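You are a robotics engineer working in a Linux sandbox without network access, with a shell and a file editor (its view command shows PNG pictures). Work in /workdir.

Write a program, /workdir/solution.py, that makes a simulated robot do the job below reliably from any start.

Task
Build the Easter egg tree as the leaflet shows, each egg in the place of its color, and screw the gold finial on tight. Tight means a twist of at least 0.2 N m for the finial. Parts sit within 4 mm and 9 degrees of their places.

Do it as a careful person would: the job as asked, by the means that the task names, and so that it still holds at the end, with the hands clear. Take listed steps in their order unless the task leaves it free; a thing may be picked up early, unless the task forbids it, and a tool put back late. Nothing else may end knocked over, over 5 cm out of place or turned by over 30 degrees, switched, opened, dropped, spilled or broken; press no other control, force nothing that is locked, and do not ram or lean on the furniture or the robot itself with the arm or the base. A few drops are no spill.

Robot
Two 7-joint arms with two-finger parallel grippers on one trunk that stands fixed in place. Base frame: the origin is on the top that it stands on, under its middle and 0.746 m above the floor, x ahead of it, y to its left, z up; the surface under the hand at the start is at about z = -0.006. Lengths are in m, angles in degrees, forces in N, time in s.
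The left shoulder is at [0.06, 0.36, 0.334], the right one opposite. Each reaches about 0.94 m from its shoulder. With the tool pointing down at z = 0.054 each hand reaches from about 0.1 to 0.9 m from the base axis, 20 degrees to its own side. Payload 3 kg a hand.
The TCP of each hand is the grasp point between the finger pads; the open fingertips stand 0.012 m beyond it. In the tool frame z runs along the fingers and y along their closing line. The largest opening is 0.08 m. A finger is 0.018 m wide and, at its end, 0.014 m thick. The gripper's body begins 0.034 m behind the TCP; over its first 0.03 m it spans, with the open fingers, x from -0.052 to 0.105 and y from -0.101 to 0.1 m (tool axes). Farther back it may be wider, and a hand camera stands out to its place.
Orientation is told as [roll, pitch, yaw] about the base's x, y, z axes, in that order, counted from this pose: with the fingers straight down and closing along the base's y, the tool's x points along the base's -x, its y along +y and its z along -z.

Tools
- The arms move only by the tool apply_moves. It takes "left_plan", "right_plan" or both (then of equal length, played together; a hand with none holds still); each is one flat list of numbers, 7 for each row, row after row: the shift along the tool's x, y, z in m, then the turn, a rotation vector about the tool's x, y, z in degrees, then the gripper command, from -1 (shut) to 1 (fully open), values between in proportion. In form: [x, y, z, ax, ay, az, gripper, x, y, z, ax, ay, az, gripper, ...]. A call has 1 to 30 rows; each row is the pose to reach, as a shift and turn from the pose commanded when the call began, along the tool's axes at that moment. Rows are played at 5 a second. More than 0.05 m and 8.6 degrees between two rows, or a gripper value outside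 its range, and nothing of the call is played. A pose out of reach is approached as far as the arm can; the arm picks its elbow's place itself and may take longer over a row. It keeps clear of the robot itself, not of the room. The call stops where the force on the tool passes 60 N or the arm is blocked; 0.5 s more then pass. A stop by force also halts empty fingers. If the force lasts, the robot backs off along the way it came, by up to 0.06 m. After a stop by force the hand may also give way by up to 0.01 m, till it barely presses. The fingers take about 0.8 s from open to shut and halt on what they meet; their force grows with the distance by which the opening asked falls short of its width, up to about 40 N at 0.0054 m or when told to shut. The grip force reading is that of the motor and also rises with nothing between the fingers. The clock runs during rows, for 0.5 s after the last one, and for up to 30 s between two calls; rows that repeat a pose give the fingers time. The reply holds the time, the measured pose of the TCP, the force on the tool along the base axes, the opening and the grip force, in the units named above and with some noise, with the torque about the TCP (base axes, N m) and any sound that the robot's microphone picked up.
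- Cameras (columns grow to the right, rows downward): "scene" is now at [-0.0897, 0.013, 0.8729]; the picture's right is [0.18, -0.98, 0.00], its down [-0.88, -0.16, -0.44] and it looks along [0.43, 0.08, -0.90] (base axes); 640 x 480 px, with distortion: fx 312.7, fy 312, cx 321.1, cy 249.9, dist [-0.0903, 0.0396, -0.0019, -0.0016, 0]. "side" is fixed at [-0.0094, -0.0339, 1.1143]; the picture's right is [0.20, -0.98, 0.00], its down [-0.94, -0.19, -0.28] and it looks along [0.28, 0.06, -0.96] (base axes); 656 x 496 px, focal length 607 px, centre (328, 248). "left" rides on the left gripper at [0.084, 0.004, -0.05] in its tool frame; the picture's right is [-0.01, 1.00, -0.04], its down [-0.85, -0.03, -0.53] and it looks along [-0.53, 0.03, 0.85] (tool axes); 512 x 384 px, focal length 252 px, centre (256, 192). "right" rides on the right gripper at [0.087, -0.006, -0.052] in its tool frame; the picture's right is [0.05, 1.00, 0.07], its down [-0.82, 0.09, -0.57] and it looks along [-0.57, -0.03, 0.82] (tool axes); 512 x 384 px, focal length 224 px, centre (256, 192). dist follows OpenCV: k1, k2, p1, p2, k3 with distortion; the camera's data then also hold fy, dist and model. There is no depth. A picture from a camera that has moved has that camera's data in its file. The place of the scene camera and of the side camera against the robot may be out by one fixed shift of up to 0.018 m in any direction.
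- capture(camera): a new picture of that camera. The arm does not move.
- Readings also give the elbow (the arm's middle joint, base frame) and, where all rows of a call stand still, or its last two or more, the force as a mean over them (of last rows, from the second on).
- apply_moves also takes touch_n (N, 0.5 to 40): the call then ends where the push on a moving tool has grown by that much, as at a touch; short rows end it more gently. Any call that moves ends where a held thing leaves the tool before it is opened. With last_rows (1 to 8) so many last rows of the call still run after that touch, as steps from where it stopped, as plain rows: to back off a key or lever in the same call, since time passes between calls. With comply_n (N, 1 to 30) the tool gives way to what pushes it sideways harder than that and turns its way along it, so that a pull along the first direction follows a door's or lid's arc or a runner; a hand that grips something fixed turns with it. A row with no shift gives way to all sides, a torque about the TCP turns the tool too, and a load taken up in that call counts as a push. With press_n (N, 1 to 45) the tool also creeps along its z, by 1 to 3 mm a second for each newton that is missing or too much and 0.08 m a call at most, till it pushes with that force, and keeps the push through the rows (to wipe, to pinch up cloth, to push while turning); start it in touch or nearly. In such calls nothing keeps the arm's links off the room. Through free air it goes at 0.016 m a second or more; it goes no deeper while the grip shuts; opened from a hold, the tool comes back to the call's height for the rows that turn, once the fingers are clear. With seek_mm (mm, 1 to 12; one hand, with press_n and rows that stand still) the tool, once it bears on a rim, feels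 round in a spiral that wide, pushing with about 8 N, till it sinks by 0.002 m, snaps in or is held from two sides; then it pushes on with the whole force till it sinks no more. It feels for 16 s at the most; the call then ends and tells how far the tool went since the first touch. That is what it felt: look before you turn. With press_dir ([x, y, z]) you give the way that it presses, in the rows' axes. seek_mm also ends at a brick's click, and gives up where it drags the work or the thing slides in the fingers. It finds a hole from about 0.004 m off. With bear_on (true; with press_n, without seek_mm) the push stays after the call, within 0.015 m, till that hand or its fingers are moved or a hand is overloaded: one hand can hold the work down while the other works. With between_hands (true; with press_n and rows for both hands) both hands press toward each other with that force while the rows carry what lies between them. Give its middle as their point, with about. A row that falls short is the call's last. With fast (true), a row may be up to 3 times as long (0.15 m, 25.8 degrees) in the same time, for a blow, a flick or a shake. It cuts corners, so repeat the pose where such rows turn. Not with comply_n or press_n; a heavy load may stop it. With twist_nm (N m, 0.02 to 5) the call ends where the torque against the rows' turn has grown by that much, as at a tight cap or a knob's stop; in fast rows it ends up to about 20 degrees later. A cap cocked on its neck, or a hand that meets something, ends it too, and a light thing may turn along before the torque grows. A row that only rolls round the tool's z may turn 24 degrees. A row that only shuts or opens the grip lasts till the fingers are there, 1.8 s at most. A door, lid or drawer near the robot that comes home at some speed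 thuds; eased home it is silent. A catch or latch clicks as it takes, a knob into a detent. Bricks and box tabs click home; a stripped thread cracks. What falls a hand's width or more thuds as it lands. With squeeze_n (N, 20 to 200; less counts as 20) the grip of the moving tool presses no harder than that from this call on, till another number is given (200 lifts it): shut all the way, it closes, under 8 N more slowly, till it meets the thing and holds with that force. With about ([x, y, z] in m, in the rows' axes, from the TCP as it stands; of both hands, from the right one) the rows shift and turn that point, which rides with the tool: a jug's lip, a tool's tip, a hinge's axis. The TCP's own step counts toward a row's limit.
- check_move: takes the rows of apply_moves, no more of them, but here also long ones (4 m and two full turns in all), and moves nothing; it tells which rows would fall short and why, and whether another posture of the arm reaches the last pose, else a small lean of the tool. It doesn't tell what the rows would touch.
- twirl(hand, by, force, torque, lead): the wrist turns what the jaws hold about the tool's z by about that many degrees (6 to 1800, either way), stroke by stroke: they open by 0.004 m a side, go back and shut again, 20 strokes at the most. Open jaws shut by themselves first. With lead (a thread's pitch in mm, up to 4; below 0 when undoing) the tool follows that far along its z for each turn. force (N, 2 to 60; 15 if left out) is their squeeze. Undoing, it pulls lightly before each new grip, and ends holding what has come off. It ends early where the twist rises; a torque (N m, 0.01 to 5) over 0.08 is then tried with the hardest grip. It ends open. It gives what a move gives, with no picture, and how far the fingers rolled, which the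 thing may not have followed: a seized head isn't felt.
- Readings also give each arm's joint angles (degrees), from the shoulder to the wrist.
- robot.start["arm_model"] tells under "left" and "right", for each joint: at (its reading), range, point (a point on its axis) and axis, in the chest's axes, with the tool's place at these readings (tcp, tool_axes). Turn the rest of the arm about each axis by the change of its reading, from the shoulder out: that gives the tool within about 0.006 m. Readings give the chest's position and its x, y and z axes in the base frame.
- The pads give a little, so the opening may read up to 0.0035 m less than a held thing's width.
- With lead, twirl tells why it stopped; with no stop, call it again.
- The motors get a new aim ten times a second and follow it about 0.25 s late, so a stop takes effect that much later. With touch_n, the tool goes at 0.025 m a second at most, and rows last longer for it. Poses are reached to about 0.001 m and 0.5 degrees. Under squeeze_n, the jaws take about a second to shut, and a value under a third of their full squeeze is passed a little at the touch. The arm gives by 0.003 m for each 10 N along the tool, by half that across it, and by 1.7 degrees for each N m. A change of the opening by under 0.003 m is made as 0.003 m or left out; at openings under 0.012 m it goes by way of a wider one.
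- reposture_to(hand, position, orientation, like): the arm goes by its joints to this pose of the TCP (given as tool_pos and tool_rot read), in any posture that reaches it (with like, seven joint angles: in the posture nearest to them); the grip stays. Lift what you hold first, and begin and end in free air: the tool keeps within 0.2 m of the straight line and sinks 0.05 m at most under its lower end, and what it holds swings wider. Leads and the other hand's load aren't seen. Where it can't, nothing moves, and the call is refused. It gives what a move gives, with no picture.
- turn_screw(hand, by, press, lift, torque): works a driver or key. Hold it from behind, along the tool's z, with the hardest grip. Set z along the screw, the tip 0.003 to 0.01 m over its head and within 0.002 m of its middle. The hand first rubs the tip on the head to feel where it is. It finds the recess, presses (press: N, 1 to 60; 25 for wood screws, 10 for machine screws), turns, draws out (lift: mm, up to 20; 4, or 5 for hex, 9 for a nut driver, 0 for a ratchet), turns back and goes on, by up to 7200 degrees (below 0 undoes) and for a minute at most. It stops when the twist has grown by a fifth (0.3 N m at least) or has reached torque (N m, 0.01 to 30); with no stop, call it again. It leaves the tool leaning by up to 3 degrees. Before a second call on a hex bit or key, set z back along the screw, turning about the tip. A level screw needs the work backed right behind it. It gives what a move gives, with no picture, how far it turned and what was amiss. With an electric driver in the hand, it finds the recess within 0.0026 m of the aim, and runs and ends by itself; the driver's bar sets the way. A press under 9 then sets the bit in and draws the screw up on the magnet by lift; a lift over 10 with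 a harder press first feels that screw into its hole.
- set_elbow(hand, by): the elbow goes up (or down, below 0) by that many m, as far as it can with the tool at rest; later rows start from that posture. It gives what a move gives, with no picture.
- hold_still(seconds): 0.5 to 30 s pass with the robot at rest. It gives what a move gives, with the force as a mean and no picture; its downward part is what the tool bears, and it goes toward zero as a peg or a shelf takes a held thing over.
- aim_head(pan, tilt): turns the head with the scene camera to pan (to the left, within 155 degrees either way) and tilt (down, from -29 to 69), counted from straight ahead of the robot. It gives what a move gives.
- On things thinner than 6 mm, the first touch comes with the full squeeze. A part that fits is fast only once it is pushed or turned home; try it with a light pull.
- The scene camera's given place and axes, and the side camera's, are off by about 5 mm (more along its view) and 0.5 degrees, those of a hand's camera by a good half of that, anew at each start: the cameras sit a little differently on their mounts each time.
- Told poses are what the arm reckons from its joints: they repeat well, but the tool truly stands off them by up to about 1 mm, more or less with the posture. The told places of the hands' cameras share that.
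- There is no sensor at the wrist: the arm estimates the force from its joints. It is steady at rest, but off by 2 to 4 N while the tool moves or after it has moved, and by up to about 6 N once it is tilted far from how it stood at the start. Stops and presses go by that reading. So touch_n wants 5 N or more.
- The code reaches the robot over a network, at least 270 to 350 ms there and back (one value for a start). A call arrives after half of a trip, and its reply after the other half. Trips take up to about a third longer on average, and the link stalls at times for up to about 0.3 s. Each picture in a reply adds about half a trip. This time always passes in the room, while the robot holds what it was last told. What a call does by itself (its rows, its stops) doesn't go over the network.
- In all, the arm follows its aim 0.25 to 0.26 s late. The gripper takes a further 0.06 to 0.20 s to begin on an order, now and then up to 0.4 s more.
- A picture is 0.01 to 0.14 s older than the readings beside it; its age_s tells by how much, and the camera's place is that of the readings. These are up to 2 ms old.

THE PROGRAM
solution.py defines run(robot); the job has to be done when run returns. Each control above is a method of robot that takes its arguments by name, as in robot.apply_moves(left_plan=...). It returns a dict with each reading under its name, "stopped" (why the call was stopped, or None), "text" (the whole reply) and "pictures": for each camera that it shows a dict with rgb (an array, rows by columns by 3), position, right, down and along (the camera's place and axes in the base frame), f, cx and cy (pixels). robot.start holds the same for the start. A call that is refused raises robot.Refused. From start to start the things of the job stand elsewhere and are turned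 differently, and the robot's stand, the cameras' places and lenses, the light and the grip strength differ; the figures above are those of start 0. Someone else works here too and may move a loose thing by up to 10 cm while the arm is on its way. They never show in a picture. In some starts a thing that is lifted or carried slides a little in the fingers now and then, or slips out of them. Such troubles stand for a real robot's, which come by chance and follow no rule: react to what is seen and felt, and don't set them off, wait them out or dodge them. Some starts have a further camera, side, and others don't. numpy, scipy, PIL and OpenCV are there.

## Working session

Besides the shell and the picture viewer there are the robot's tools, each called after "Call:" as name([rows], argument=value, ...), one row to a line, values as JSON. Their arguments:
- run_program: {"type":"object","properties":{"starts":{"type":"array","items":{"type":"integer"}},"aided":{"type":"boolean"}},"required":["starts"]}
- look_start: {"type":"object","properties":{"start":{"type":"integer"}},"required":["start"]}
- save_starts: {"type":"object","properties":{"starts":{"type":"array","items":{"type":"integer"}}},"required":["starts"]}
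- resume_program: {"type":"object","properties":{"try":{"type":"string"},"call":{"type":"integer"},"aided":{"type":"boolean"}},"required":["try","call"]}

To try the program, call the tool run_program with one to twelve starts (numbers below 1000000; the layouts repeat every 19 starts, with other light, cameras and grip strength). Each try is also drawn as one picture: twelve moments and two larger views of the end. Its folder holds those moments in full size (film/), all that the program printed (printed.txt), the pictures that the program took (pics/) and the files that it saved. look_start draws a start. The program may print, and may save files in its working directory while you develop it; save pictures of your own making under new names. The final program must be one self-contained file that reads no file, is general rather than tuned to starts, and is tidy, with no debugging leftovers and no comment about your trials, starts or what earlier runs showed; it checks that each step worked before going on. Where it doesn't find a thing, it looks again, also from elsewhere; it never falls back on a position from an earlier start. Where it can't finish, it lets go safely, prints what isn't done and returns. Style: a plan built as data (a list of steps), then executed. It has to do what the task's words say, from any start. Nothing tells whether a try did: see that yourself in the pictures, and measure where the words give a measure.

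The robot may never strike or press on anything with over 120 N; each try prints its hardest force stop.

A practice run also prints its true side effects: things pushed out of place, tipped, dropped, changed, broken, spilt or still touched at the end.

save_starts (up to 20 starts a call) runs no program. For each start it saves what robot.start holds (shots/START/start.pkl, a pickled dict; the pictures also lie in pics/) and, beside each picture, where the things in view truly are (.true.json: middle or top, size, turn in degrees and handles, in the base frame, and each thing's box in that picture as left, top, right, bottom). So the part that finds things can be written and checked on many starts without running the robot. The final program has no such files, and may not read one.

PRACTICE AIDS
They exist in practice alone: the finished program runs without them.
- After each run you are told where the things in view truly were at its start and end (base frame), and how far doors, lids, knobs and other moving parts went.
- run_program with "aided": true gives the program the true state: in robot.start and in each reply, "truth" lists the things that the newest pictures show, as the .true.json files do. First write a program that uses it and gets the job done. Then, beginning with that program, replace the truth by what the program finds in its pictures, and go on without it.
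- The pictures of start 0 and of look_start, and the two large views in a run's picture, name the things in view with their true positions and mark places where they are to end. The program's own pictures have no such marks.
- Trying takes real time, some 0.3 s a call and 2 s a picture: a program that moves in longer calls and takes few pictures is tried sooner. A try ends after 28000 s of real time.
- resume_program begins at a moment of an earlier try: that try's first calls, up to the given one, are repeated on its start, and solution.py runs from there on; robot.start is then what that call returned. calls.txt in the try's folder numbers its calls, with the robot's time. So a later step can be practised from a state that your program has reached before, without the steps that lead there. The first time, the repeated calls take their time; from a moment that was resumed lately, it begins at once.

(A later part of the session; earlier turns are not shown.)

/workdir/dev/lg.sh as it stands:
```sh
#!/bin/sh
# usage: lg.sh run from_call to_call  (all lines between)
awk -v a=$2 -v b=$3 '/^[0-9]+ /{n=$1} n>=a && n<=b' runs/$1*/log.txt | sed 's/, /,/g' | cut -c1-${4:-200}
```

```bash
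cd /workdir && dev/lg.sh 025 470 552 118 | awk 'NR%1==0' | cut -d' ' -f1,3- | head -90; grep -n "twirl" -A25 runs/024_start0/solution.py | head -150
```

```text
470 apply l [0.3985,0.0796,0.2274] [0.2,-0.1,-59.5] F [-6.0,-1.5,-0.1] -0.14 w 0.0292  ['stopped in row 2 (left 
471 apply l [0.3985,0.0796,0.2274] [0.2,-0.1,-59.2] F [-4.8,-1.3,0.3] 0.01 w 0.0411  
472 apply l [0.3985,0.0796,0.2274] [0.2,-0.1,-59.2] F [-4.8,-1.4,0.3] 0.0 w 0.0411  
473 apply l [0.3984,0.0793,0.2274] [-0.2,0.0,-59.2] F [-5.2,-1.2,2.5] -0.04 w 0.0292  
474 apply l [0.3986,0.0794,0.2275] [-0.3,0.0,-61.0] F [-5.7,-0.5,0.6] -0.18 w 0.0292  ['stopped in row 2 (left h
475 apply l [0.3987,0.0795,0.2275] [-0.3,0.0,-60.5] F [-4.1,-1.5,1.3] -0.04 w 0.0411  
476 apply l [0.3985,0.0796,0.2263] [-0.3,0.1,-60.5] F [-2.3,-0.1,-0.2] -0.07 w 0.0411  
477 apply l [0.3981,0.0796,0.2264] [0.2,-0.1,-60.6] F [-5.6,0.1,-0.4] -0.09 w 0.03  
478 apply l [0.3982,0.0797,0.2264] [0.1,-0.1,-61.8] F [-3.9,1.0,1.0] -0.19 w 0.03  ['stopped in row 2 (left hand
479 apply l [0.3983,0.0797,0.2265] [0.2,-0.1,-61.3] F [-3.5,-0.3,1.8] 0.09 w 0.0418  
480 apply l [0.3982,0.0796,0.2264] [0.2,-0.1,-61.3] F [-3.6,-0.3,1.8] 0.1 w 0.0418  
481 apply l [0.3983,0.0794,0.2265] [0.3,-0.1,-61.4] F [-4.5,1.2,1.8] -0.06 w 0.03  
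482 apply l [0.3983,0.0792,0.2265] [0.3,-0.1,-64.6] F [-5.3,-0.9,-0.7] -0.25 w 0.03  ['stopped in row 2 (left ha
483 apply l [0.3985,0.0795,0.2265] [0.3,-0.1,-64.1] F [-3.4,0.7,-1.3] -0.07 w 0.0418  
484 apply l [0.399,0.0802,0.2267] [-0.2,0.0,-64.1] F [-3.9,1.4,1.0] 0.0 w 0.0418  
485 apply l [0.3984,0.0802,0.2268] [-0.2,0.0,-64.1] F [-5.5,-0.1,2.0] -0.09 w 0.0296  
486 apply l [0.3984,0.0802,0.2268] [-0.2,0.0,-66.2] F [-4.8,0.6,2.0] -0.35 w 0.0296  ['stopped in row 2 (left ha
487 apply l [0.3986,0.0802,0.2268] [-0.2,0.1,-65.7] F [-3.0,0.4,1.0] 0.03 w 0.0418  
488 apply l [0.3985,0.0802,0.2268] [-0.2,0.1,-65.8] F [-3.1,0.3,0.9] 0.02 w 0.0418  
489 apply l [0.3982,0.0801,0.227] [-0.2,0.1,-65.8] F [-4.0,-0.2,0.7] 0.07 w 0.0296  
490 apply l [0.3985,0.0802,0.2271] [-0.3,0.0,-68.0] F [-3.9,-1.7,2.6] -0.22 w 0.0296  ['stopped in row 2 (left h
491 apply l [0.3985,0.0803,0.2271] [-0.4,0.1,-67.1] F [-1.7,-0.7,3.4] -0.01 w 0.0414  
492 apply l [0.3984,0.0803,0.2271] [-0.3,0.1,-67.1] F [-1.8,-0.6,3.4] -0.01 w 0.0414  
493 apply l [0.3981,0.0797,0.2271] [0.1,-0.1,-67.1] F [-6.4,-1.0,-0.1] -0.02 w 0.0296  
494 apply l [0.3982,0.0797,0.2271] [0.1,-0.1,-67.8] F [-0.8,-2.0,1.4] -0.49 w 0.0296  ['stopped in row 2 (left h
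495 apply l [0.3984,0.0797,0.2271] [0.1,-0.1,-67.6] F [-1.6,0.2,1.1] -0.2 w 0.0414  
496 apply l [0.3983,0.0797,0.2271] [0.1,-0.1,-67.6] F [-1.6,0.1,1.1] -0.19 w 0.0414  
497 apply l [0.398,0.0797,0.2271] [0.1,-0.1,-67.6] F [-3.4,-0.3,1.8] -0.18 w 0.0296  
498 apply l [0.3982,0.0798,0.2272] [0.0,-0.1,-69.6] F [-5.1,-0.4,1.5] -0.31 w 0.0292  ['stopped in row 2 (left h
499 apply l [0.3981,0.0798,0.2271] [0.1,-0.1,-69.1] F [-2.5,-2.0,1.8] -0.09 w 0.0414  
500 apply l [0.3991,0.0799,0.2272] [0.1,-0.1,-69.1] F [-0.8,-0.5,0.9] -0.11 w 0.0414  
501 apply l [0.3987,0.0799,0.2273] [0.0,-0.2,-69.1] F [-3.2,-1.8,2.4] -0.12 w 0.0296  
502 apply l [0.3984,0.0797,0.2271] [0.1,-0.2,-70.2] F [-4.9,-0.7,2.1] -0.11 w 0.0296  ['stopped in row 2 (left h
503 apply l [0.3988,0.0797,0.2272] [0.1,-0.2,-69.7] F [-3.9,0.3,0.6] 0.06 w 0.0414  
504 apply l [0.3987,0.0797,0.2272] [0.1,-0.2,-69.7] F [-3.9,0.3,0.6] 0.06 w 0.0414  
505 apply l [0.3984,0.0798,0.2272] [0.1,-0.2,-69.7] F [-4.8,1.2,0.2] 0.09 w 0.0292  
506 apply l [0.3984,0.0798,0.2273] [0.0,-0.3,-71.7] F [-5.3,-1.4,0.9] -0.28 w 0.0292  ['stopped in row 2 (left h
507 apply l [0.3986,0.0798,0.2273] [0.0,-0.2,-71.2] F [-4.8,-0.2,1.3] -0.04 w 0.0414  
508 apply l [0.3986,0.0796,0.2273] [0.1,0.3,-71.3] F [-3.7,-0.7,2.0] -0.01 w 0.0414  
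509 apply l [0.3983,0.0797,0.2273] [0.1,0.3,-71.3] F [-4.0,-0.1,2.9] 0.05 w 0.0292  
510 apply l [0.3989,0.0799,0.2262] [0.1,0.3,-71.3] F [-3.4,0.0,1.8] -0.01 w 0.0414  
511 apply l [0.399,0.0802,0.2265] [0.0,0.2,141.6] F [-3.5,0.4,1.5] -0.04 w 0.0414  
512 apply l [0.3993,0.0804,0.2265] [0.0,0.2,148.0] F [-1.2,0.3,1.5] -0.05 w 0.0414  
513 apply l [0.3992,0.0803,0.2265] [0.0,0.2,147.8] F [-1.1,0.4,1.6] -0.04 w 0.0296  
514 apply l [0.3979,0.0803,0.2282] [0.4,0.0,44.1] F [-7.9,1.8,2.3] -0.08 w 0.0296  
515 apply l [0.3992,0.0798,0.2279] [0.5,0.0,44.1] F [-3.1,-0.5,-0.5] -0.03 w 0.0414  
516 apply l [0.399,0.08,0.2275] [0.1,0.1,144.2] F [-2.4,0.0,1.3] 0.08 w 0.0414  
517 apply l [0.3991,0.0801,0.2274] [0.1,0.0,150.2] F [-4.4,1.4,-0.3] -0.01 w 0.0414  
518 apply l [0.399,0.0803,0.2274] [0.2,0.0,150.6] F [-4.1,2.4,1.6] -0.11 w 0.0292  
519 apply l [0.3971,0.0803,0.2289] [0.5,-0.1,44.5] F [-6.6,0.1,3.2] -0.05 w 0.0292  
520 apply l [0.3984,0.0794,0.2288] [0.0,0.2,44.5] F [-4.0,-0.1,1.2] -0.1 w 0.0411  
521 apply l [0.3986,0.0797,0.2284] [0.0,-0.1,144.8] F [-3.7,0.0,1.4] 0.03 w 0.0411  
522 apply l [0.3984,0.0794,0.2283] [-0.1,-0.1,151.3] F [-2.4,1.3,2.3] -0.1 w 0.0411  
523 apply l [0.3988,0.0799,0.2283] [0.0,-0.1,151.2] F [-1.7,2.2,1.5] -0.09 w 0.0296  
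524 apply l [0.3975,0.0793,0.2295] [0.5,-0.2,44.8] F [-5.8,0.1,1.2] -0.04 w 0.0296  
525 apply l [0.3991,0.0798,0.2296] [0.2,0.0,44.6] F [-3.8,-0.5,-0.5] -0.04 w 0.0414  
526 apply l [0.399,0.0796,0.2295] [0.0,0.2,143.6] F [-3.2,-0.9,0.8] 0.04 w 0.0414  
527 apply l [0.3993,0.08,0.2295] [0.0,0.1,150.4] F [-4.5,0.1,0.6] 0.02 w 0.0414  
528 apply l [0.3994,0.0801,0.2295] [0.0,0.2,150.3] F [-3.5,1.0,0.7] 0.02 w 0.0292  
529 apply l [0.3979,0.08,0.2309] [0.4,0.0,44.2] F [-5.7,1.1,4.2] -0.13 w 0.0292  
530 apply l [0.3966,0.0798,0.2306] [0.3,-0.2,44.4] F [-2.9,0.2,1.6] -0.12 w 0.0414  
531 apply l [0.3989,0.0793,0.2306] [0.0,-0.1,143.6] F [-4.5,0.8,-0.5] -0.13 w 0.0414  
532 apply l [0.3991,0.0795,0.2307] [-0.1,-0.1,150.2] F [-3.9,-0.7,-1.3] -0.1 w 0.0414  
533 apply l [0.3992,0.0796,0.2307] [0.0,-0.1,150.1] F [-3.3,1.3,0.4] -0.07 w 0.0289  
534 apply l [0.3979,0.0796,0.2321] [0.5,0.0,44.5] F [-7.5,0.9,3.3] 0.07 w 0.0289  
535 apply l [0.3975,0.0795,0.2321] [0.4,-0.1,44.8] F [-3.9,0.0,0.2] 0.06 w 0.0422  
536 apply l [0.3987,0.0796,0.2312] [0.0,-0.1,144.3] F [-2.9,-0.3,0.4] -0.06 w 0.0422  
537 apply l [0.3987,0.0795,0.2313] [0.0,-0.1,150.4] F [-2.5,2.3,0.0] -0.04 w 0.0422  
538 apply l [0.399,0.08,0.2313] [0.1,-0.1,150.5] F [-2.8,3.1,-0.5] -0.06 w 0.0292  
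539 apply l [0.3977,0.0797,0.2326] [0.4,-0.1,45.1] F [-6.8,0.0,3.7] -0.09 w 0.0292  
540 apply l [0.397,0.0796,0.2323] [0.4,-0.3,45.1] F [-3.6,0.0,0.0] -0.12 w 0.0411  
541 apply l [0.399,0.0802,0.232] [0.1,-0.2,144.3] F [-2.9,0.8,-0.1] -0.14 w 0.0411  
542 apply l [0.3986,0.0799,0.2321] [0.0,-0.1,150.6] F [-2.9,0.7,1.9] -0.03 w 0.0411  
543 apply l [0.3988,0.0802,0.2321] [0.0,0.0,150.5] F [-2.5,1.9,1.6] -0.08 w 0.0296  
544 apply l [0.3978,0.0803,0.2335] [0.3,-0.1,45.1] F [-7.2,0.5,3.3] 0.0 w 0.0296  
545 apply l [0.3991,0.0795,0.2333] [0.4,-0.1,44.6] F [-3.2,-0.3,0.3] 0.07 w 0.0414  
546 apply l [0.3988,0.0795,0.233] [-0.2,0.0,145.1] F [-2.3,-0.1,2.2] -0.08 w 0.0414  
547 apply l [0.3989,0.0795,0.2329] [-0.2,-0.1,151.4] F [-2.5,0.2,1.6] -0.01 w 0.0414  
548 apply l [0.399,0.0797,0.2329] [-0.2,-0.1,151.3] F [-2.5,1.4,2.4] 0.02 w 0.0296  
549 apply l [0.3986,0.0799,0.2338] [0.3,0.0,45.0] F [-7.2,-3.3,0.4] -0.11 w 0.0296  
550 apply r [0.3985,-0.0136,0.0583] [-0.8,59.8,-89.3] F [0.9,0.0,-1.8] 0.25 w 0.0326  
551 apply r [0.3996,-0.0626,0.1004] [-0.7,59.8,-89.3] F [-1.1,3.2,-2.2] 0.07 w 0.0326  
PRINT screw the finial on tight: the right arm did not arrive: it fell short.
552 apply l [0.3906,0.0643,0.2868] [0.1,0.2,-29.7] F [-3.8,0.1,0.0] 0.0 w 0.0296  
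614:    def twirl(self, **options):
615-        try:
616:            self.read(self.robot.twirl(hand=self.side, **options))
617-        except self.robot.Refused as refusal:
618-            raise Trouble(f"the {self.side} hand would not turn: {refusal}") from None
619-        self.aim, self.grip = self.tool, self.width
620-
621-
622-def shortest_path(cost):
623-    """The cheapest way from node 0 to node 1, or None."""
624-    _, before = dijkstra(np.where(np.isfinite(cost), cost, 0), indices=0, return_predecessors=True)
625-    if before[1] < 0:
626-        return None
627-    path = [1]
628-    while path[0] != 0:
629-        path.insert(0, int(before[path[0]]))
630-    return path
631-
632-
633-# ---------------------------------------------------------------- pictures
634-
635-class Picture:
636-    """A picture as from a pinhole camera, with that camera's place."""
637-
638-    def __init__(self, data, pose, name):
639-        self.pose, self.name, self.f = pose, name, data["f"]
640-        self.centre = np.array([data["cx"], data["cy"]]) - 0.5
641-        self.rgb = np.asarray(data["rgb"], np.float32)
--
2082:            arm.twirl(by=90 if stops else 720, force=20, torque=self.TWIST, lead=self.LEAD)
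2083-            stops = stops + 1 if "rose to the torque" in arm.reply["text"] else 0
2084-            if stops == 2:
2085-                return
2086-        raise Trouble("the finial does not come tight")
2087-
2088-    def inspect(self, _):
2089-        """A last look at every part; an egg that is not in its place is set again."""
2090-        pictures = self.measure_tree()
2091-        for step in self.plan:
2092-            if step.done and step.thing and self.sits(step, pictures) is False and not self.confirm(step):
2093-                step.done = False
2094-                if step.action is Builder.set_egg:
2095-                    self.attempt(step)
2096-
2097-
2098-def make_plan(kit, layout):
2099-    """The steps in the leaflet's order. The layout gives each branch's heading on the sheet and its eggs' colours."""
2100-    def seat(height, yaw=0.0, out=0.0):
2101-        return Pose(turn(EZ, yaw), (height * EZ + out * level(yaw)) * kit.mm)
2102-
2103-    beads = [Thing("bead", kit.bead, WOOD) for _ in layout]
2104-    eggs = [Thing(colour_name(colour) + " egg", kit.egg, colour) for _, colours in layout for colour in colours]
2105-    frame, trimming = [], []
2106-    for tier, (size, shape, (drawn, colours)) in enumerate(zip(("longest", "long", "short", "shortest"), kit.branches, layout)):
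2107-        yaw, top = drawn - 90, Kit.COLLAR + tier * Kit.PITCH + Kit.BAR
```

```bash
cd /workdir && grep -n "twirl" runs/024_start0/log.txt | cut -c1-520 | head -20; grep -n "twirl" runs/0[01]*/log.txt 2>/dev/null | cut -c1-420 | head -30
```

```text
89:370 782.1 twirl l [0.4002, 0.0806, 0.2289] [0.2, 0.3, -89.2] F [-2.9, 0.7, 1.0] w 0.0455  ['fingers rolled: 720.0', 'strokes: 6']
90:371 836.0 twirl l [0.4002, 0.0806, 0.2253] [0.1, 0.4, -89.7] F [-3.7, -0.9, -0.5] w 0.0455  ['fingers rolled: 720.0', 'strokes: 6']
91:372 876.1 twirl l [0.4006, 0.0811, 0.2236] [0.3, 0.7, -138.8] F [-1.7, -2.6, 0.6] w 0.0459  ['fingers rolled: 401.0', 'strokes: 5', 'stopped: the twist at the wrist rose to the torque asked for']
92:373 895.3 twirl l [0.4021, 0.08, 0.2245] [-0.1, 0.5, 159.5] F [-3.7, -1.6, 0.7] w 0.0459  ['fingers rolled: 90.0', 'strokes: 3']
93:374 925.4 twirl l [0.4062, 0.0815, 0.227] [0.7, 0.7, -159.6] F [-2.4, -0.9, -1.1] w 0.0462  ['fingers rolled: 162.0', 'strokes: 3', 'stopped: the twist at the wrist rose to the torque asked for']
94:375 943.1 twirl l [0.4019, 0.0806, 0.2266] [0.2, 1.0, 170.5] F [-2.9, -0.8, -0.1] w 0.0455  ['fingers rolled: 90.0', 'strokes: 2']
95:376 970.1 twirl l [0.4022, 0.0809, 0.2267] [0.8, 0.2, -112.6] F [-1.4, 0.2, 0.0] w 0.0462  ['fingers rolled: 64.0', 'strokes: 3', 'stopped: the twist at the wrist rose to the torque asked for']
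```

```bash
cd /workdir && cat dev/spy.py dev/debug.py dev/build.sh; dev/lg.sh 025 366 384 150
```

```text
import pickle,time
LOGF=open('log.txt','w',buffering=1)
def log(*a): LOGF.write(' '.join(map(str,a))+'\n')
class Spy:
    def __init__(s,r): s.r=r; s.start=r.start; s.Refused=r.Refused; s.truth=r.start.get('truth') or []; s.n=0; s.shots=[]; s.last=r.start; s.tag=''; s.wall=0
    def __getattr__(s,name):
        def f(**k):
            t0=time.time()
            try: r=getattr(s.r,name)(**k)
            except s.Refused as e: log('REFUSED',name,e,{a:(np.round(b,3).tolist() if not isinstance(b,str) else b) for a,b in k.items()}); raise
            s.wall+=time.time()-t0; s.n+=1
            if r.get('truth'): s.truth=r['truth']
            side=k.get('hand') or ('left' if 'left_plan' in k else 'right')
            if name=='capture':
                c=k['camera']; s.shots.append(dict(tag=s.tag,n=s.n,cam=c,data=r['pictures'][c],width=s.last.get(c+'_grip_width'),truth=r.get('truth'))); log(s.n,'capture',c,'#%d'%(len(s.shots)-1))
            elif 't' in r:
                s.last=r
                log(s.n,r['t'],name[:5],side[0],r[side+'_tool_pos'],r[side+'_tool_rot'],'F',r[side+'_contact_force'],r[side+'_wrist_torque'][2],'w',r[side+'_grip_width'],np.round(r[side+'_joint angles']).astype(int).tolist() if name[0]=='r' else '',['touch' if 'changed by as much' in l else l[:150] for l in r['text'].split('\n') if not l.startswith(('left_','right_','chest','head','t:','left joints','right joints','stops so'))] or '')
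            else: log(s.n,name,r['text'][:200])
            return r
        return f

# ---- development wrapper
import builtins,traceback
_run=run; _print=builtins.print; SPY=[None]; BUILD=[None]
def print(*a): _print(*a); log('PRINT',*a)
def _f(v,k=1000,n=1): return np.round(np.asarray(v)*k,n).tolist()
def true_of(t):
    if t.pose is None or not SPY[0].truth: return ''
    c=t.pose((0,0,(t.shape.top-t.shape.foot)/2)); U=[u for u in SPY[0].truth if t.kind in u['name'] and (t.kind in('bead','stand') or u['name'].split()[0]==t.name.split()[0])]
    if not U: return ''
    u=min(U,key=lambda u:length(c-u['centre'])); return 'ERR %s tilt %.0f/%s'%(_f(c-u['centre']),angle_between(t.pose.z,EZ),u['tilt'])+(' yaw %.1f/%s'%(heading(t.pose.x),u['yaw']) if t.kind=='branch' else '')
def hook(cls,name,after,before=None):
    old=getattr(cls,name)
    def new(s,*a,**k):
        t0=time.time(); b=before and before(s,*a,**k); r=old(s,*a,**k); after(s,a,k,r,time.time()-t0,b); return r
    setattr(cls,name,new)
def state(B):
    tag=SPY[0].n
    keep=[(o,o.robot) for o in [B,B.eyes,*B.arms]]
    for o,_ in keep: o.robot=None
    import types
    class P(pickle.Pickler):
        def persistent_id(s,o):
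            if isinstance(o,(type,types.FunctionType)) and getattr(o,'__module__',None)==Builder.__module__: return o.__qualname__
    try: P(open('state_%d.pkl'%tag,'wb')).dump(B)
    except Exception as e: log('no state',e)
    for o,r in keep: o.robot=r
def load_state(path):
    class U(pickle.Unpickler):
        def persistent_load(s,n): return eval(n,globals())
    return U(open(path,'rb')).load()
def _step(s,step):
    BUILD[0]=s; SPY[0].tag=step.text; log('==== STEP',step.text,'call',SPY[0].n); state(s)
hook(Builder,'attempt',lambda s,a,k,r,t,b:log('==== done' if r else '==== FAILED',a[0].text,'%.0fs'%t,true_of(a[0].thing) if a[0].thing else ''),_step)
hook(Builder,'prepare',lambda s,a,k,r,t,b:[log('scale',s.bench.kit.scale,'stand',_f(s.bench.stand.pose.p),heading(s.bench.mat.x),'%.0fs'%t)]+[log('  ',x.name,x.state,x.pose and _f(x.pose.p),true_of(x)) for x in s.bench.things])
hook(Finder,'fit',lambda s,a,k,r,t,b:(len(a)<4 or r.support>0.3) and len(a[1]) and log('    fit',a[0].name,'sup %.2f n %d'%(r.support,r.count),'d',_f(r.pose.p-b.p),'%.1f'%r.pose.angle_to(b)),lambda s,*a,**k:a[3] if len(a)>3 else a[0].pose)
hook(Finder,'in_hand',lambda s,a,k,r,t,b:log('    in hand',r,'sup %.2f/%.2f'%(LAST[-21].support,max(f.support for f in LAST[-20:])),'d',_f((a[0].pose.p-b.p)@a[2].R),_f(rotvec(a[0].pose.R@b.R.T)@a[2].R,57.3),true_of(a[0]),'%.1fs'%t),lambda s,*a:a[0].pose)
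hook(Finder,'find_lost',lambda s,a,k,r,t,b:log('  find_lost',r,'%.1fs'%t,[(x.name,x.state,x.pose and _f(x.pose.p),true_of(x)) for x in b][:3]),lambda s,*a:s.bench.having('lost'))
hook(Planner,'to_take',lambda s,a,k,r,t,b:log('  to_take',a[0].name,'ghost' if len(a)>2 else '',r and (round(float(r[0]),2),r[1].arm.side,_f(r[1].path[-1].p),'tilt %.0f'%np.degrees(np.arcsin(r[1].path[-1].x[2]))),'%.1fs'%t))
hook(Handler,'approach',lambda s,a,k,r,t,b:log('  seat',_f(r[1].p),'goal',_f(a[0].pose.p)))
hook(Builder,'sits',lambda s,a,k,r,t,b:log('  sits',a[0].thing.name,r))
LAST=[None]; _fit=fit
def fit(*a,**k):
    LAST.append(_fit(*a,**k)); del LAST[:-30]; return LAST[-1]
def patch_state(B):
    for a in B.arms: a.trail=getattr(a,'trail',[]); a.hand=Hand(a.told_mount,a.side); a.linkage.owners=np.concatenate([np.full(len(balls), link) for link, balls in a.linkage.bulk])
RESUME=None
def run(robot):
    robot=SPY[0]=Spy(robot); t0=time.time()
    try:
        if RESUME:
            B=load_state(RESUME); robot.n=int(RESUME.split('_')[-1][:-4])
            for o in [B,B.eyes,*B.arms]: o.robot=robot
            patch_state(B)
            B.plan,full=[s for s in B.plan],B.plan
            for step in full:
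                if not step.done and not B.attempt(step) and step.action not in (Builder.clear_ground,Builder.set_egg): break
            B.finish()
        else: _run(robot)
        B=BUILD[0]
        if B and robot.truth:
            robot.capture(camera='scene')
            for s in B.plan:
                if s.thing: log('FINAL',s.text,s.thing.state,true_of(s.thing))
    except Exception: log(traceback.format_exc()); raise
    finally:
        pickle.dump(dict(start=robot.start,shots=robot.shots),open('shots.pkl','wb')); import resource; print('wall %.0f robot %.0f calls %d rss %d'%(time.time()-t0,robot.wall,robot.n,resource.getrusage(0).ru_maxrss/1000))
#!/bin/sh
cd /workdir
join() { for f in "$@"; do cat $f; done; }
python - "$@" <<'P'
import glob,sys,re
text='\n\n\n'.join(open(f).read().strip('\n') for f in sorted(glob.glob('src/p*.py')))+'\n'
if len(sys.argv)>1:
    text+=open('dev/spy.py').read()+open('dev/debug.py').read()
    if len(sys.argv)>2: text=text.replace('RESUME=None','RESUME=%r'%('/workdir/'+sys.argv[2]))
open('solution.py','w').write(text); compile(text,'solution.py','exec'); print(len(text.split('\n')),'lines')
P
366 capture left #9
    in hand True sup 0.76/0.77 d [0.2,-0.2,0.0] [-0.1,-0.0,0.0]  0.2s
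367 725.6 apply l [0.3901,0.0646,0.2869] [0.0,-0.1,-30.2] F [-1.5,0.0,-0.2] -0.03 w 0.03  
368 capture left #10
    in hand True sup 0.79/0.79 d [-0.0,-0.0,0.0] [-0.1,-0.0,0.0]  0.2s
    fit bead sup 0.59 n 141 d [-0.2,0.3,0.6] 0.0
  seat [399.4,80.3,230.7] goal [399.4,80.1,225.7]
369 728.2 apply l [0.3997,0.0807,0.2376] [0.0,-0.1,-30.2] F [-3.7,1.6,0.3] -0.07 w 0.03  
370 729.2 apply l [0.3999,0.0801,0.2373] [-0.2,0.2,-29.8] F [-4.0,-1.4,0.6] 0.01 w 0.03  
371 730.3 apply l [0.399,0.08,0.2375] [-0.2,0.1,-29.9] F [-2.3,0.6,0.1] -0.01 w 0.03  
372 732.0 apply l [0.3984,0.0799,0.2332] [-0.1,0.2,-29.9] F [-2.4,-1.8,1.5] 0.01 w 0.0296  ['touch']
373 733.5 apply l [0.3987,0.0799,0.2333] [-0.1,0.2,-29.9] F [-5.4,-1.7,1.9] 0.01 w 0.0296  ['touch']
  to_take longest branch  (3.43,'right',[402.5,-15.8,57.4],'tilt 60') 0.4s
  to_take long branch  (7.5,'right',[296.0,77.0,95.2],'tilt -30') 0.6s
374 736.0 apply r [0.4378,-0.3202,0.3344] [0.0,0.1,6.3] F [-0.7,1.8,-2.0] 0.17 w 0.0314  
375 739.5 repos r [0.4044,-0.0635,0.099] [0.0,60.2,-88.3] F [0.3,0.7,-0.6] 0.29 w 0.0314 [19,16,7,147,103,53,19] 
376 capture right #11
    fit longest branch sup 0.81 n 140 d [-1.4,-1.1,0.5] 0.5
377 743.1 apply r [0.4019,-0.0172,0.0723] [0.1,59.9,-87.7] F [0.7,-0.5,-0.9] 0.4 w 0.0314  
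378 744.5 apply r [0.4022,-0.0172,0.0586] [0.1,60.0,-87.8] F [0.2,-0.2,-0.1] 0.41 w 0.0314  
379 745.6 apply r [0.4021,-0.0176,0.0573] [0.1,59.9,-87.3] F [0.1,0.5,-0.7] 0.42 w 0.0314  
380 746.6 apply r [0.402,-0.0165,0.0583] [0.1,59.9,-87.3] F [-0.2,0.3,-1.5] 0.31 w 0.0314  
381 748.3 apply r [0.4019,-0.016,0.0582] [0.1,60.0,-87.5] F [-0.5,1.1,-0.9] 0.25 w 0.0174  
382 750.1 apply l [0.3986,0.0799,0.2335] [-0.4,0.4,50.9] F [-2.1,-1.1,1.1] -0.51 w 0.0292  
383 751.2 apply l [0.3981,0.0795,0.2333] [-0.2,0.4,45.8] F [-4.1,-3.8,0.9] -0.05 w 0.0292  
384 755.9 apply l [0.3986,0.0796,0.2326] [0.2,0.2,149.8] F [-2.8,-2.0,-0.4] -0.02 w 0.0292  
```

```bash
cd /workdir && ls runs; cat dev/exp7.py | head -70; ls runs/*/ | head -0; grep -l "twirl" runs/*/solution.py
```

```text
002_start1
003_start0
004_start0
005_start0
006_start0
007_start0
008_start0
009_start0
010_start0
011_start0
012_start0
013_start0
014_start0
015_start0
016_start0
017_start0
018_start1
018_start2
019_start3
019_start4
019_start5
019_start6
019_start7
019_start8
020_start0
021_start0
022_start0
023_start0
024_start0
025_start0

def run(robot):
    B=load_state('/workdir/runs/021_start0/state_80.pkl'); robot=SPY[0]=Spy(robot)
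    for o in [B,B.eyes,*B.arms]: o.robot=robot
    a=B.arms[1]
    def tell():
        robot.capture(camera='scene')
        print(_f(a.tool.p),'thud' in a.reply['text'],[(u['centre'],u['tilt']) for u in robot.truth if 'pink' in u['name']][:1])
    goal=np.radians([5,-16,32,145,-13,77,-94]); first=np.radians([-17,36,86,150,-46,68,-161])
    a.open_to(0.0437); a.travel(goal); tell()
    for q in np.linspace(goal,first,7)[1:]:
        a.sweep_to(q); tell()
    a.sweep_to(goal); tell()
    a.sweep_to(first); a.sweep_to(goal); tell()
runs/007_start0/solution.py
runs/008_start0/solution.py
runs/010_start0/solution.py
runs/011_start0/solution.py
runs/012_start0/solution.py
runs/013_start0/solution.py
runs/014_start0/solution.py
runs/020_start0/solution.py
runs/021_start0/solution.py
runs/022_start0/solution.py
runs/023_start0/solution.py
runs/024_start0/solution.py
```

```bash
cd /workdir && cat src/p5_bench.py
```

```text
# ---------------------------------------------------------------- the bench

WHITE, WOOD, GOLD = np.zeros(2), 0.13 * level(36)[:2], 0.3 * level(46)[:2]


@dataclass(eq=False)
class Thing:
    name: str
    shape: Shape
    colour: np.ndarray = None
    pose: Pose = None
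    state: str = "lost"  # or "loose", "held", "built", "gone"

    @property
    def kind(self):
        return self.shape.kind

    @property
    def upright(self):
        return self.pose.z[2] > 0.95

    def balls(self):
        return placed(self.pose, self.shape.balls)


class Bench:
    """What is known of the work place. The furniture is kept clear of by its distance from the mat."""

    SHEET = np.array([0.42, 0.30])
    TABLE = np.array([(-0.44, -0.61), (0.395, 0.62)])

    def __init__(self, kit, mat):
        self.sheet = mat @ Pose(turn(EY, -60) @ turn(EZ, -90), (0.183, 0, -0.004))
        self.things = []
        self.surveyed = False
        self.lay_out(kit, mat)

    def lay_out(self, kit, mat):
        self.kit, self.mat, self.half_mat = kit, mat, np.array(Kit.MAT) * kit.mm * (0.5, 0.5, 1)
        self.stand = Thing("stand", kit.stand, pose=mat @ Pose(p=35 * kit.mm * EX), state="built")

    def ground(self):
        half = self.half_mat
        plates = [Box((-0.13, side * 0.26, -0.03), (0.14, side * 0.46, 0)) for side in (-1, 1)]
        return Obstacles([Box((-1, -1, -1), (1, 2, -half[2]), self.mat), Box(-half, half * (1, 1, 0), self.mat), *plates])

    def furniture(self):
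        mm, (_, right), (far, _) = self.kit.mm, *self.TABLE
        boxes = [Box(low, high, self.mat) for low, high in (
            ((far, -1, -1), (1, 2, 2)), ((-1, -1, -1), (1, right, 2)),
            ((far - 0.225, -1, 0.645), (1, 2, 2)), ((far - 0.095, -1, 0.545), (1, 2, 2)))]
        doubt = 0 if self.surveyed else 0.02
        wide, high = self.SHEET * (0.5, 1) + (2 * doubt, 0)
        boxes.append(Box((-wide, -0.004, -0.12), (wide, high, doubt), self.sheet))
        rim = [(-wide, 0, -0.003), (-wide, high, -0.003), (wide, high, -0.003), (wide, 0, -0.003)]
        balls = [placed(self.sheet, chain(a, b, 0.005, 0.01)) for a, b in zip(rim, rim[1:])]
        holders = [chain((-85, y, 6), (145, y, 6), 6, 7) for y in (205, 287)]
        holders += [(-115, y, 5, 6) for y in (-105, -35, 35, 105)]
        holders += [(x, y, 6, 4.5) for x in (23, 102) for y in (-182, -246, -310, -374)]
        return Obstacles(boxes, balls + [placed(self.mat, np.vstack(holders) * mm)])

    def having(self, *states):
        return [thing for thing in [self.stand, *self.things] if thing.state in states]

    def balls(self, without=()):
        return np.vstack([NO_BALLS] + [thing.balls() for thing in self.having("loose", "built") if thing not in without])

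    def obstacles(self, without=(), ground=True):
        found = self.furniture() + Obstacles(balls=[self.balls(without)]) + (self.ground() if ground else Obstacles())
        if not self.surveyed:
            found += Obstacles(balls=[self.stand.balls() + (0, 0, 0, 0.02)])
        if not self.surveyed or self.having("lost"):
            found += Obstacles([Box((-1, -1, -1), (1, 1, 0.05), self.mat)])
        return found

    def floor(self, points):
        """The height of the mat or the table under each point."""
        half = self.half_mat
        return self.mat.p[2] - half[2] * (np.abs(self.mat.local(points)[..., :2]) > half[:2]).any(-1)

    def move_tree(self, stand_pose):
        change = stand_pose @ self.stand.pose.inv
        for thing in self.having("built"):
            thing.pose = change @ thing.pose


# ---------------------------------------------------------------- telling what the pictures show

class Finder:
    """Finds and measures things in pictures, and keeps the bench's record up to date."""

    SURE = 0.38  # the support from which a thing counts as seen

    def __init__(self, bench, robot_balls):
        self.bench, self.robot_balls = bench, robot_balls

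    def hiders(self, without=()):
        return np.vstack([self.robot_balls, self.bench.balls(without)])

    def views_of(self, point, pictures, without=(), count=4):
        """The nearest of the pictures that have a point in plain view."""
        hiders, point = self.hiders(without), point[None]
        clear = [picture for picture in pictures
                 if picture.sees(picture.project(point))[0] and not hidden_by(hiders, picture.pose.p, point)[0]]
        return sorted(clear, key=lambda picture: length(picture.pose.p - point[0]))[:count]

    def fit(self, thing, pictures, spread, guess=None, pivot=None):
        return fit(thing.shape, guess or thing.pose, pictures, spread, thing.colour, self.hiders([thing]), pivot)

    def measure_mat(self, pictures):
        """Gives the kit its size, and the mat and the stand their places; tells whether that worked."""
        bench = self.bench
        colour = np.median(tint(blend(pictures, lattice(bench.mat, (-0.12, -0.35), (0.12, 0.35), 0.01))[0]), axis=(0, 1))
        best, kit = Fit(bench.mat), bench.kit
        for scale in (0.96, 0.92, 1.0, 1.04, 0.88):
            found = best
            for spread in leeway((12, 12, 6), (0, 0, 1), 0.02), leeway(3, (0, 0, 0.4), 0.006):
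                found = fit(Kit(scale).mat, found.pose, pictures, spread, colour)
                scale *= found.stretch
            if found.support > best.support:
                best, kit = found, Kit(scale)
        bench.lay_out(kit, best.pose)
        stand = self.fit(bench.stand, pictures, leeway((4, 4, 2), 0))
        bench.mat.p[2], bench.stand.pose = stand.pose.p[2], stand.pose
        return min(best.support, stand.support) > self.SURE

    def read_leaflet(self, pictures):
        """From the view from above: for each branch, its heading and the colours at its two ends. None if unread."""
        sheet, cell, drawn_at, shrink = self.bench.sheet, 0.8 * MM, np.array([0.103, 0.047]), 0.284 * MM
        low = drawn_at - (0.13, 0.06)
        colours, _ = blend(self.views_of(sheet((*drawn_at, 0)), pictures, count=5), lattice(sheet, low, 2 * drawn_at - low, cell))
        colours = cv2.GaussianBlur(colours, (0, 0), 1.5)
        tints, cells = tint(colours / np.percentile(colours, 80)), np.indices(colours.shape[:2]).transpose(1, 2, 0)
        vivid = np.minimum(length(tints), 0.15)

        def shown(image, offsets):
            return np.array([resample(image, (cells + offset[:2] * shrink / cell)[..., ::-1], cv2.INTER_LINEAR,
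                                      cv2.BORDER_CONSTANT) for offset in offsets])

        between = np.vstack([circle(4, phase) for phase in (0.35, 0.5, 0.65)])
        disc = shown(colours.mean(-1), between * 88).mean(0) - shown(colours.mean(-1), between * 68).mean(0)
        middle = np.unravel_index(np.argmax(disc), disc.shape)
        if disc[middle] < 0.3 * np.percentile(colours, 80):
            return None
        self.bench.sheet = sheet.shifted(sheet.x * (low[0] + middle[0] * cell - drawn_at[0]))
        layouts = [[first + 90 * (k % 2) for k in range(len(Kit.PEG_RADII))] for first in (0, 90)]
        dots = [[end * radius * level(yaw) for radius, yaw in zip(Kit.PEG_RADII, yaws) for end in (1, -1)] for yaws in layouts]
        clearness = [shown(vivid, offsets)[:, middle[0], middle[1]] for offsets in dots]
        best = int(np.argmax(np.mean(clearness, axis=1)))
        if clearness[best].min() < 0.05:
            return None
        return list(zip(layouts[best], shown(tints, dots[best])[:, middle[0], middle[1]].reshape(-1, 2, 2)))

    def round_spots(self, pictures, height):
        """(centre, pictures of it, tint) for each round outline that no known thing accounts for."""
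        bench, radius = self.bench, self.bench.kit.bead.radius
        centres = lattice(bench.mat, *bench.TABLE, 2.5 * MM)
        centres[..., 2] = bench.floor(centres) + height * bench.kit.mm
        score = roundness(pictures, centres, radius)
        peaks = (score == cv2.dilate(score, np.ones((13, 13)))) & (score > 0.15)
        found = centres[peaks][np.argsort(-score[peaks])]
        found = found[(Obstacles(balls=[bench.balls()]).gap(found) > 0.4 * radius) & (box_gap(bench.furniture().boxes, found) > -0.015)]
        views = [self.views_of(centre, pictures) for centre in found[:60]]
        return [(centre, seen, ball_colour(seen, centre, radius)) for centre, seen in zip(found, views) if seen]

    def recognise(self, shape, centre, views, colour, without=()):
        """The way of standing or lying in which a round shape fits best at a spot."""
        hiders = self.hiders(without)

        def lying(yaw, lean):
            guess = Pose(turn(EZ, yaw) @ turn(EY, lean), centre) @ Pose(p=-shape.waist * EZ)
            return fit(shape, guess, views, leeway((3, 3, 2), (10, 10, 20)), colour, hiders)

        standing = fit(shape, Pose(p=centre - shape.waist * EZ), views, leeway((3, 3, 2.5), 0), colour, hiders)
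        best = max((lying(yaw, 95) for yaw in range(0, 180 if shape.kind == "bead" else 360, 45)), key=Fit.evidence)
        best = max([best] + [lying(heading(best.pose.z) + flip, 60) for flip in (0, 180)], key=Fit.evidence)
        if abs(best.pose.z[2]) > 0.8 and standing.evidence() > 0.6 * best.evidence():
            return standing
        return max(standing, best, key=Fit.evidence)

    def find_branches(self, spots, pictures):
        """A branch shows as white round ends and a white round middle."""
        ends = [centre for centre, _, colour in spots if length(colour) < 0.06]
        for thing in [thing for thing in self.bench.having("lost") if thing.kind == "branch"]:
            radius, fits = thing.shape.peg[0], []
            for a, b in itertools.combinations(ends, 2):
                middles = [middle for middle, span in (((a + b) / 2, 2), (a, 1), (b, 1)) if abs(length(b - a) - span * radius) < 8 * MM]
                for middle in middles:
                    guess, views = Pose(turn(EZ, heading(b - a)), middle), self.views_of(middle, pictures, count=5)
                    bar = guess(np.linspace(-radius * EX, radius * EX, 16))
                    if views and np.mean(length(tint(blend(views, bar)[0])) < 0.05) > 0.7:
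                        fits += [self.fit(thing, views, leeway((3, 3, 5), (6, 3, 2)), guess @ Pose(turn(EX, roll)), guess)
                                 for roll in (0, 180)]
            found = max(fits, key=Fit.evidence, default=None)
            if found and found.support > self.SURE + 0.1:
                thing.pose, thing.state = found.pose, "loose"

    def find_round_things(self, spots):
        things = [thing for thing in self.bench.things if thing.kind != "branch"]
        lost = [thing for thing in things if thing.state == "lost"]
        taken, wanted = Obstacles(balls=[self.bench.balls()]), list(lost)
        merits, fits, furniture = np.zeros((len(lost), len(spots))), {}, self.bench.furniture().boxes
        for k, (centre, views, colour) in enumerate(spots):
            alike = [thing for thing in things if hue_gap(thing.colour, colour) < 28 and length(colour) > 0.3 * length(thing.colour)]
            if not set(alike) & set(wanted) or taken.gap(centre[None])[0] < 6 * MM:
                continue
            fits[k] = {shape: self.recognise(shape, centre, views, colour) for shape in {thing.shape for thing in alike}}
            shape, best = max(fits[k].items(), key=lambda pair: pair[1].evidence())
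            in_furniture = (box_gap(furniture, best.pose(shape.balls[:, :3])) - shape.balls[:, 3]).min() < -6 * MM
            if best.support > self.SURE and best.evidence() > 12 and not in_furniture:
                taken += Obstacles(balls=[placed(best.pose, shape.balls)])
                match = next((thing for thing in wanted if thing in alike and thing.shape is shape), None)
                wanted = [thing for thing in wanted if thing is not match]
                evidence = np.array([fits[k][thing.shape].evidence() if thing in alike else 0 for thing in lost])
                merits[:, k] = evidence * (evidence > 0.6 * best.evidence()) * evidence / best.evidence()
        for row, k in zip(*linear_sum_assignment(-merits)):
            if merits[row, k] > 0:
                thing, found = lost[row], fits[k][lost[row].shape]
                thing.pose = found.pose
                if found.evidence() > 25 and np.sum(found.by_view > self.SURE) > 1:
                    thing.state, thing.colour = "loose", spots[k][2]

    def find_lost(self, pictures, heights=(16,)):
        """Looks for all lost things in these pictures, their middles so many mm above the floor."""
        for height in heights:
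            if self.bench.having("lost"):
                spots = self.round_spots(pictures, height)
                self.find_branches(spots, pictures)
                self.find_round_things(spots)
        return not self.bench.having("lost")

    def look_again(self, thing, picture):
        """Measures a loose thing anew; it is lost if the picture does not show it. Tells whether it is still there."""
        degrees = 1 if thing.kind == "branch" else 0 if thing.upright else (0.7, 0.7, 3)
        found = self.fit(thing, [picture], leeway((3, 3, 0.8), degrees))
        if found.support > self.SURE:
            thing.pose = found.pose
        else:
            thing.state = "lost"
        return thing.state == "loose"

    def check_neighbours(self, thing, picture):
        """Notices when things near this one are no longer where they were."""
        for other in self.bench.having("loose"):
            if other is not thing and length(other.pose.p - picture.pose.p) < 0.25 and self.views_of(other.pose.p, [picture], [other]):
                found = self.fit(other, [picture], leeway(2, 1))
                if found.count > 40 and found.support < 0.25:
                    other.state = "lost"

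    def in_hand(self, thing, picture, tool):
        """Measures how a thing sits in the fingers, and blanks it out of the picture. Tells whether it was made out."""
        pivot = Pose(tool.R, tool.p if thing.kind == "branch" else thing.pose(thing.shape.waist * EZ))
        found = fit(thing.shape, thing.pose, [picture], leeway((1, 0.3, 0.7), (0.4, 0.7, 0.4)), thing.colour, pivot=pivot)
        spread = leeway((2.5, 0.4, 2.5), (1, 4, 0.5) if thing.kind == "branch" else (2, 7, 2))
        guesses = [thing.pose.turned_about(pivot.p, turn(tool.y, np.degrees(spread[4]) * pitch)).shifted(tool.R @ (x, 0, z) * MM)
                   for pitch in (-6, -3, 0, 3, 6) for x, z in ((0, 0), (6, 0), (-6, 0), (0, 6))]
        slid = max((fit(thing.shape, guess, [picture], spread, thing.colour, pivot=pivot) for guess in guesses), key=Fit.evidence)
        if slid.support > found.support + 0.06:
            found = slid
        if found.support > self.SURE:
            thing.pose = found.pose
        for _, piece in thing.shape.pieces:
            points = thing.pose(piece)
            picture.cover(points[picture.pose.local(points)[:, 2] > 0.01])
        return found.support > self.SURE
```

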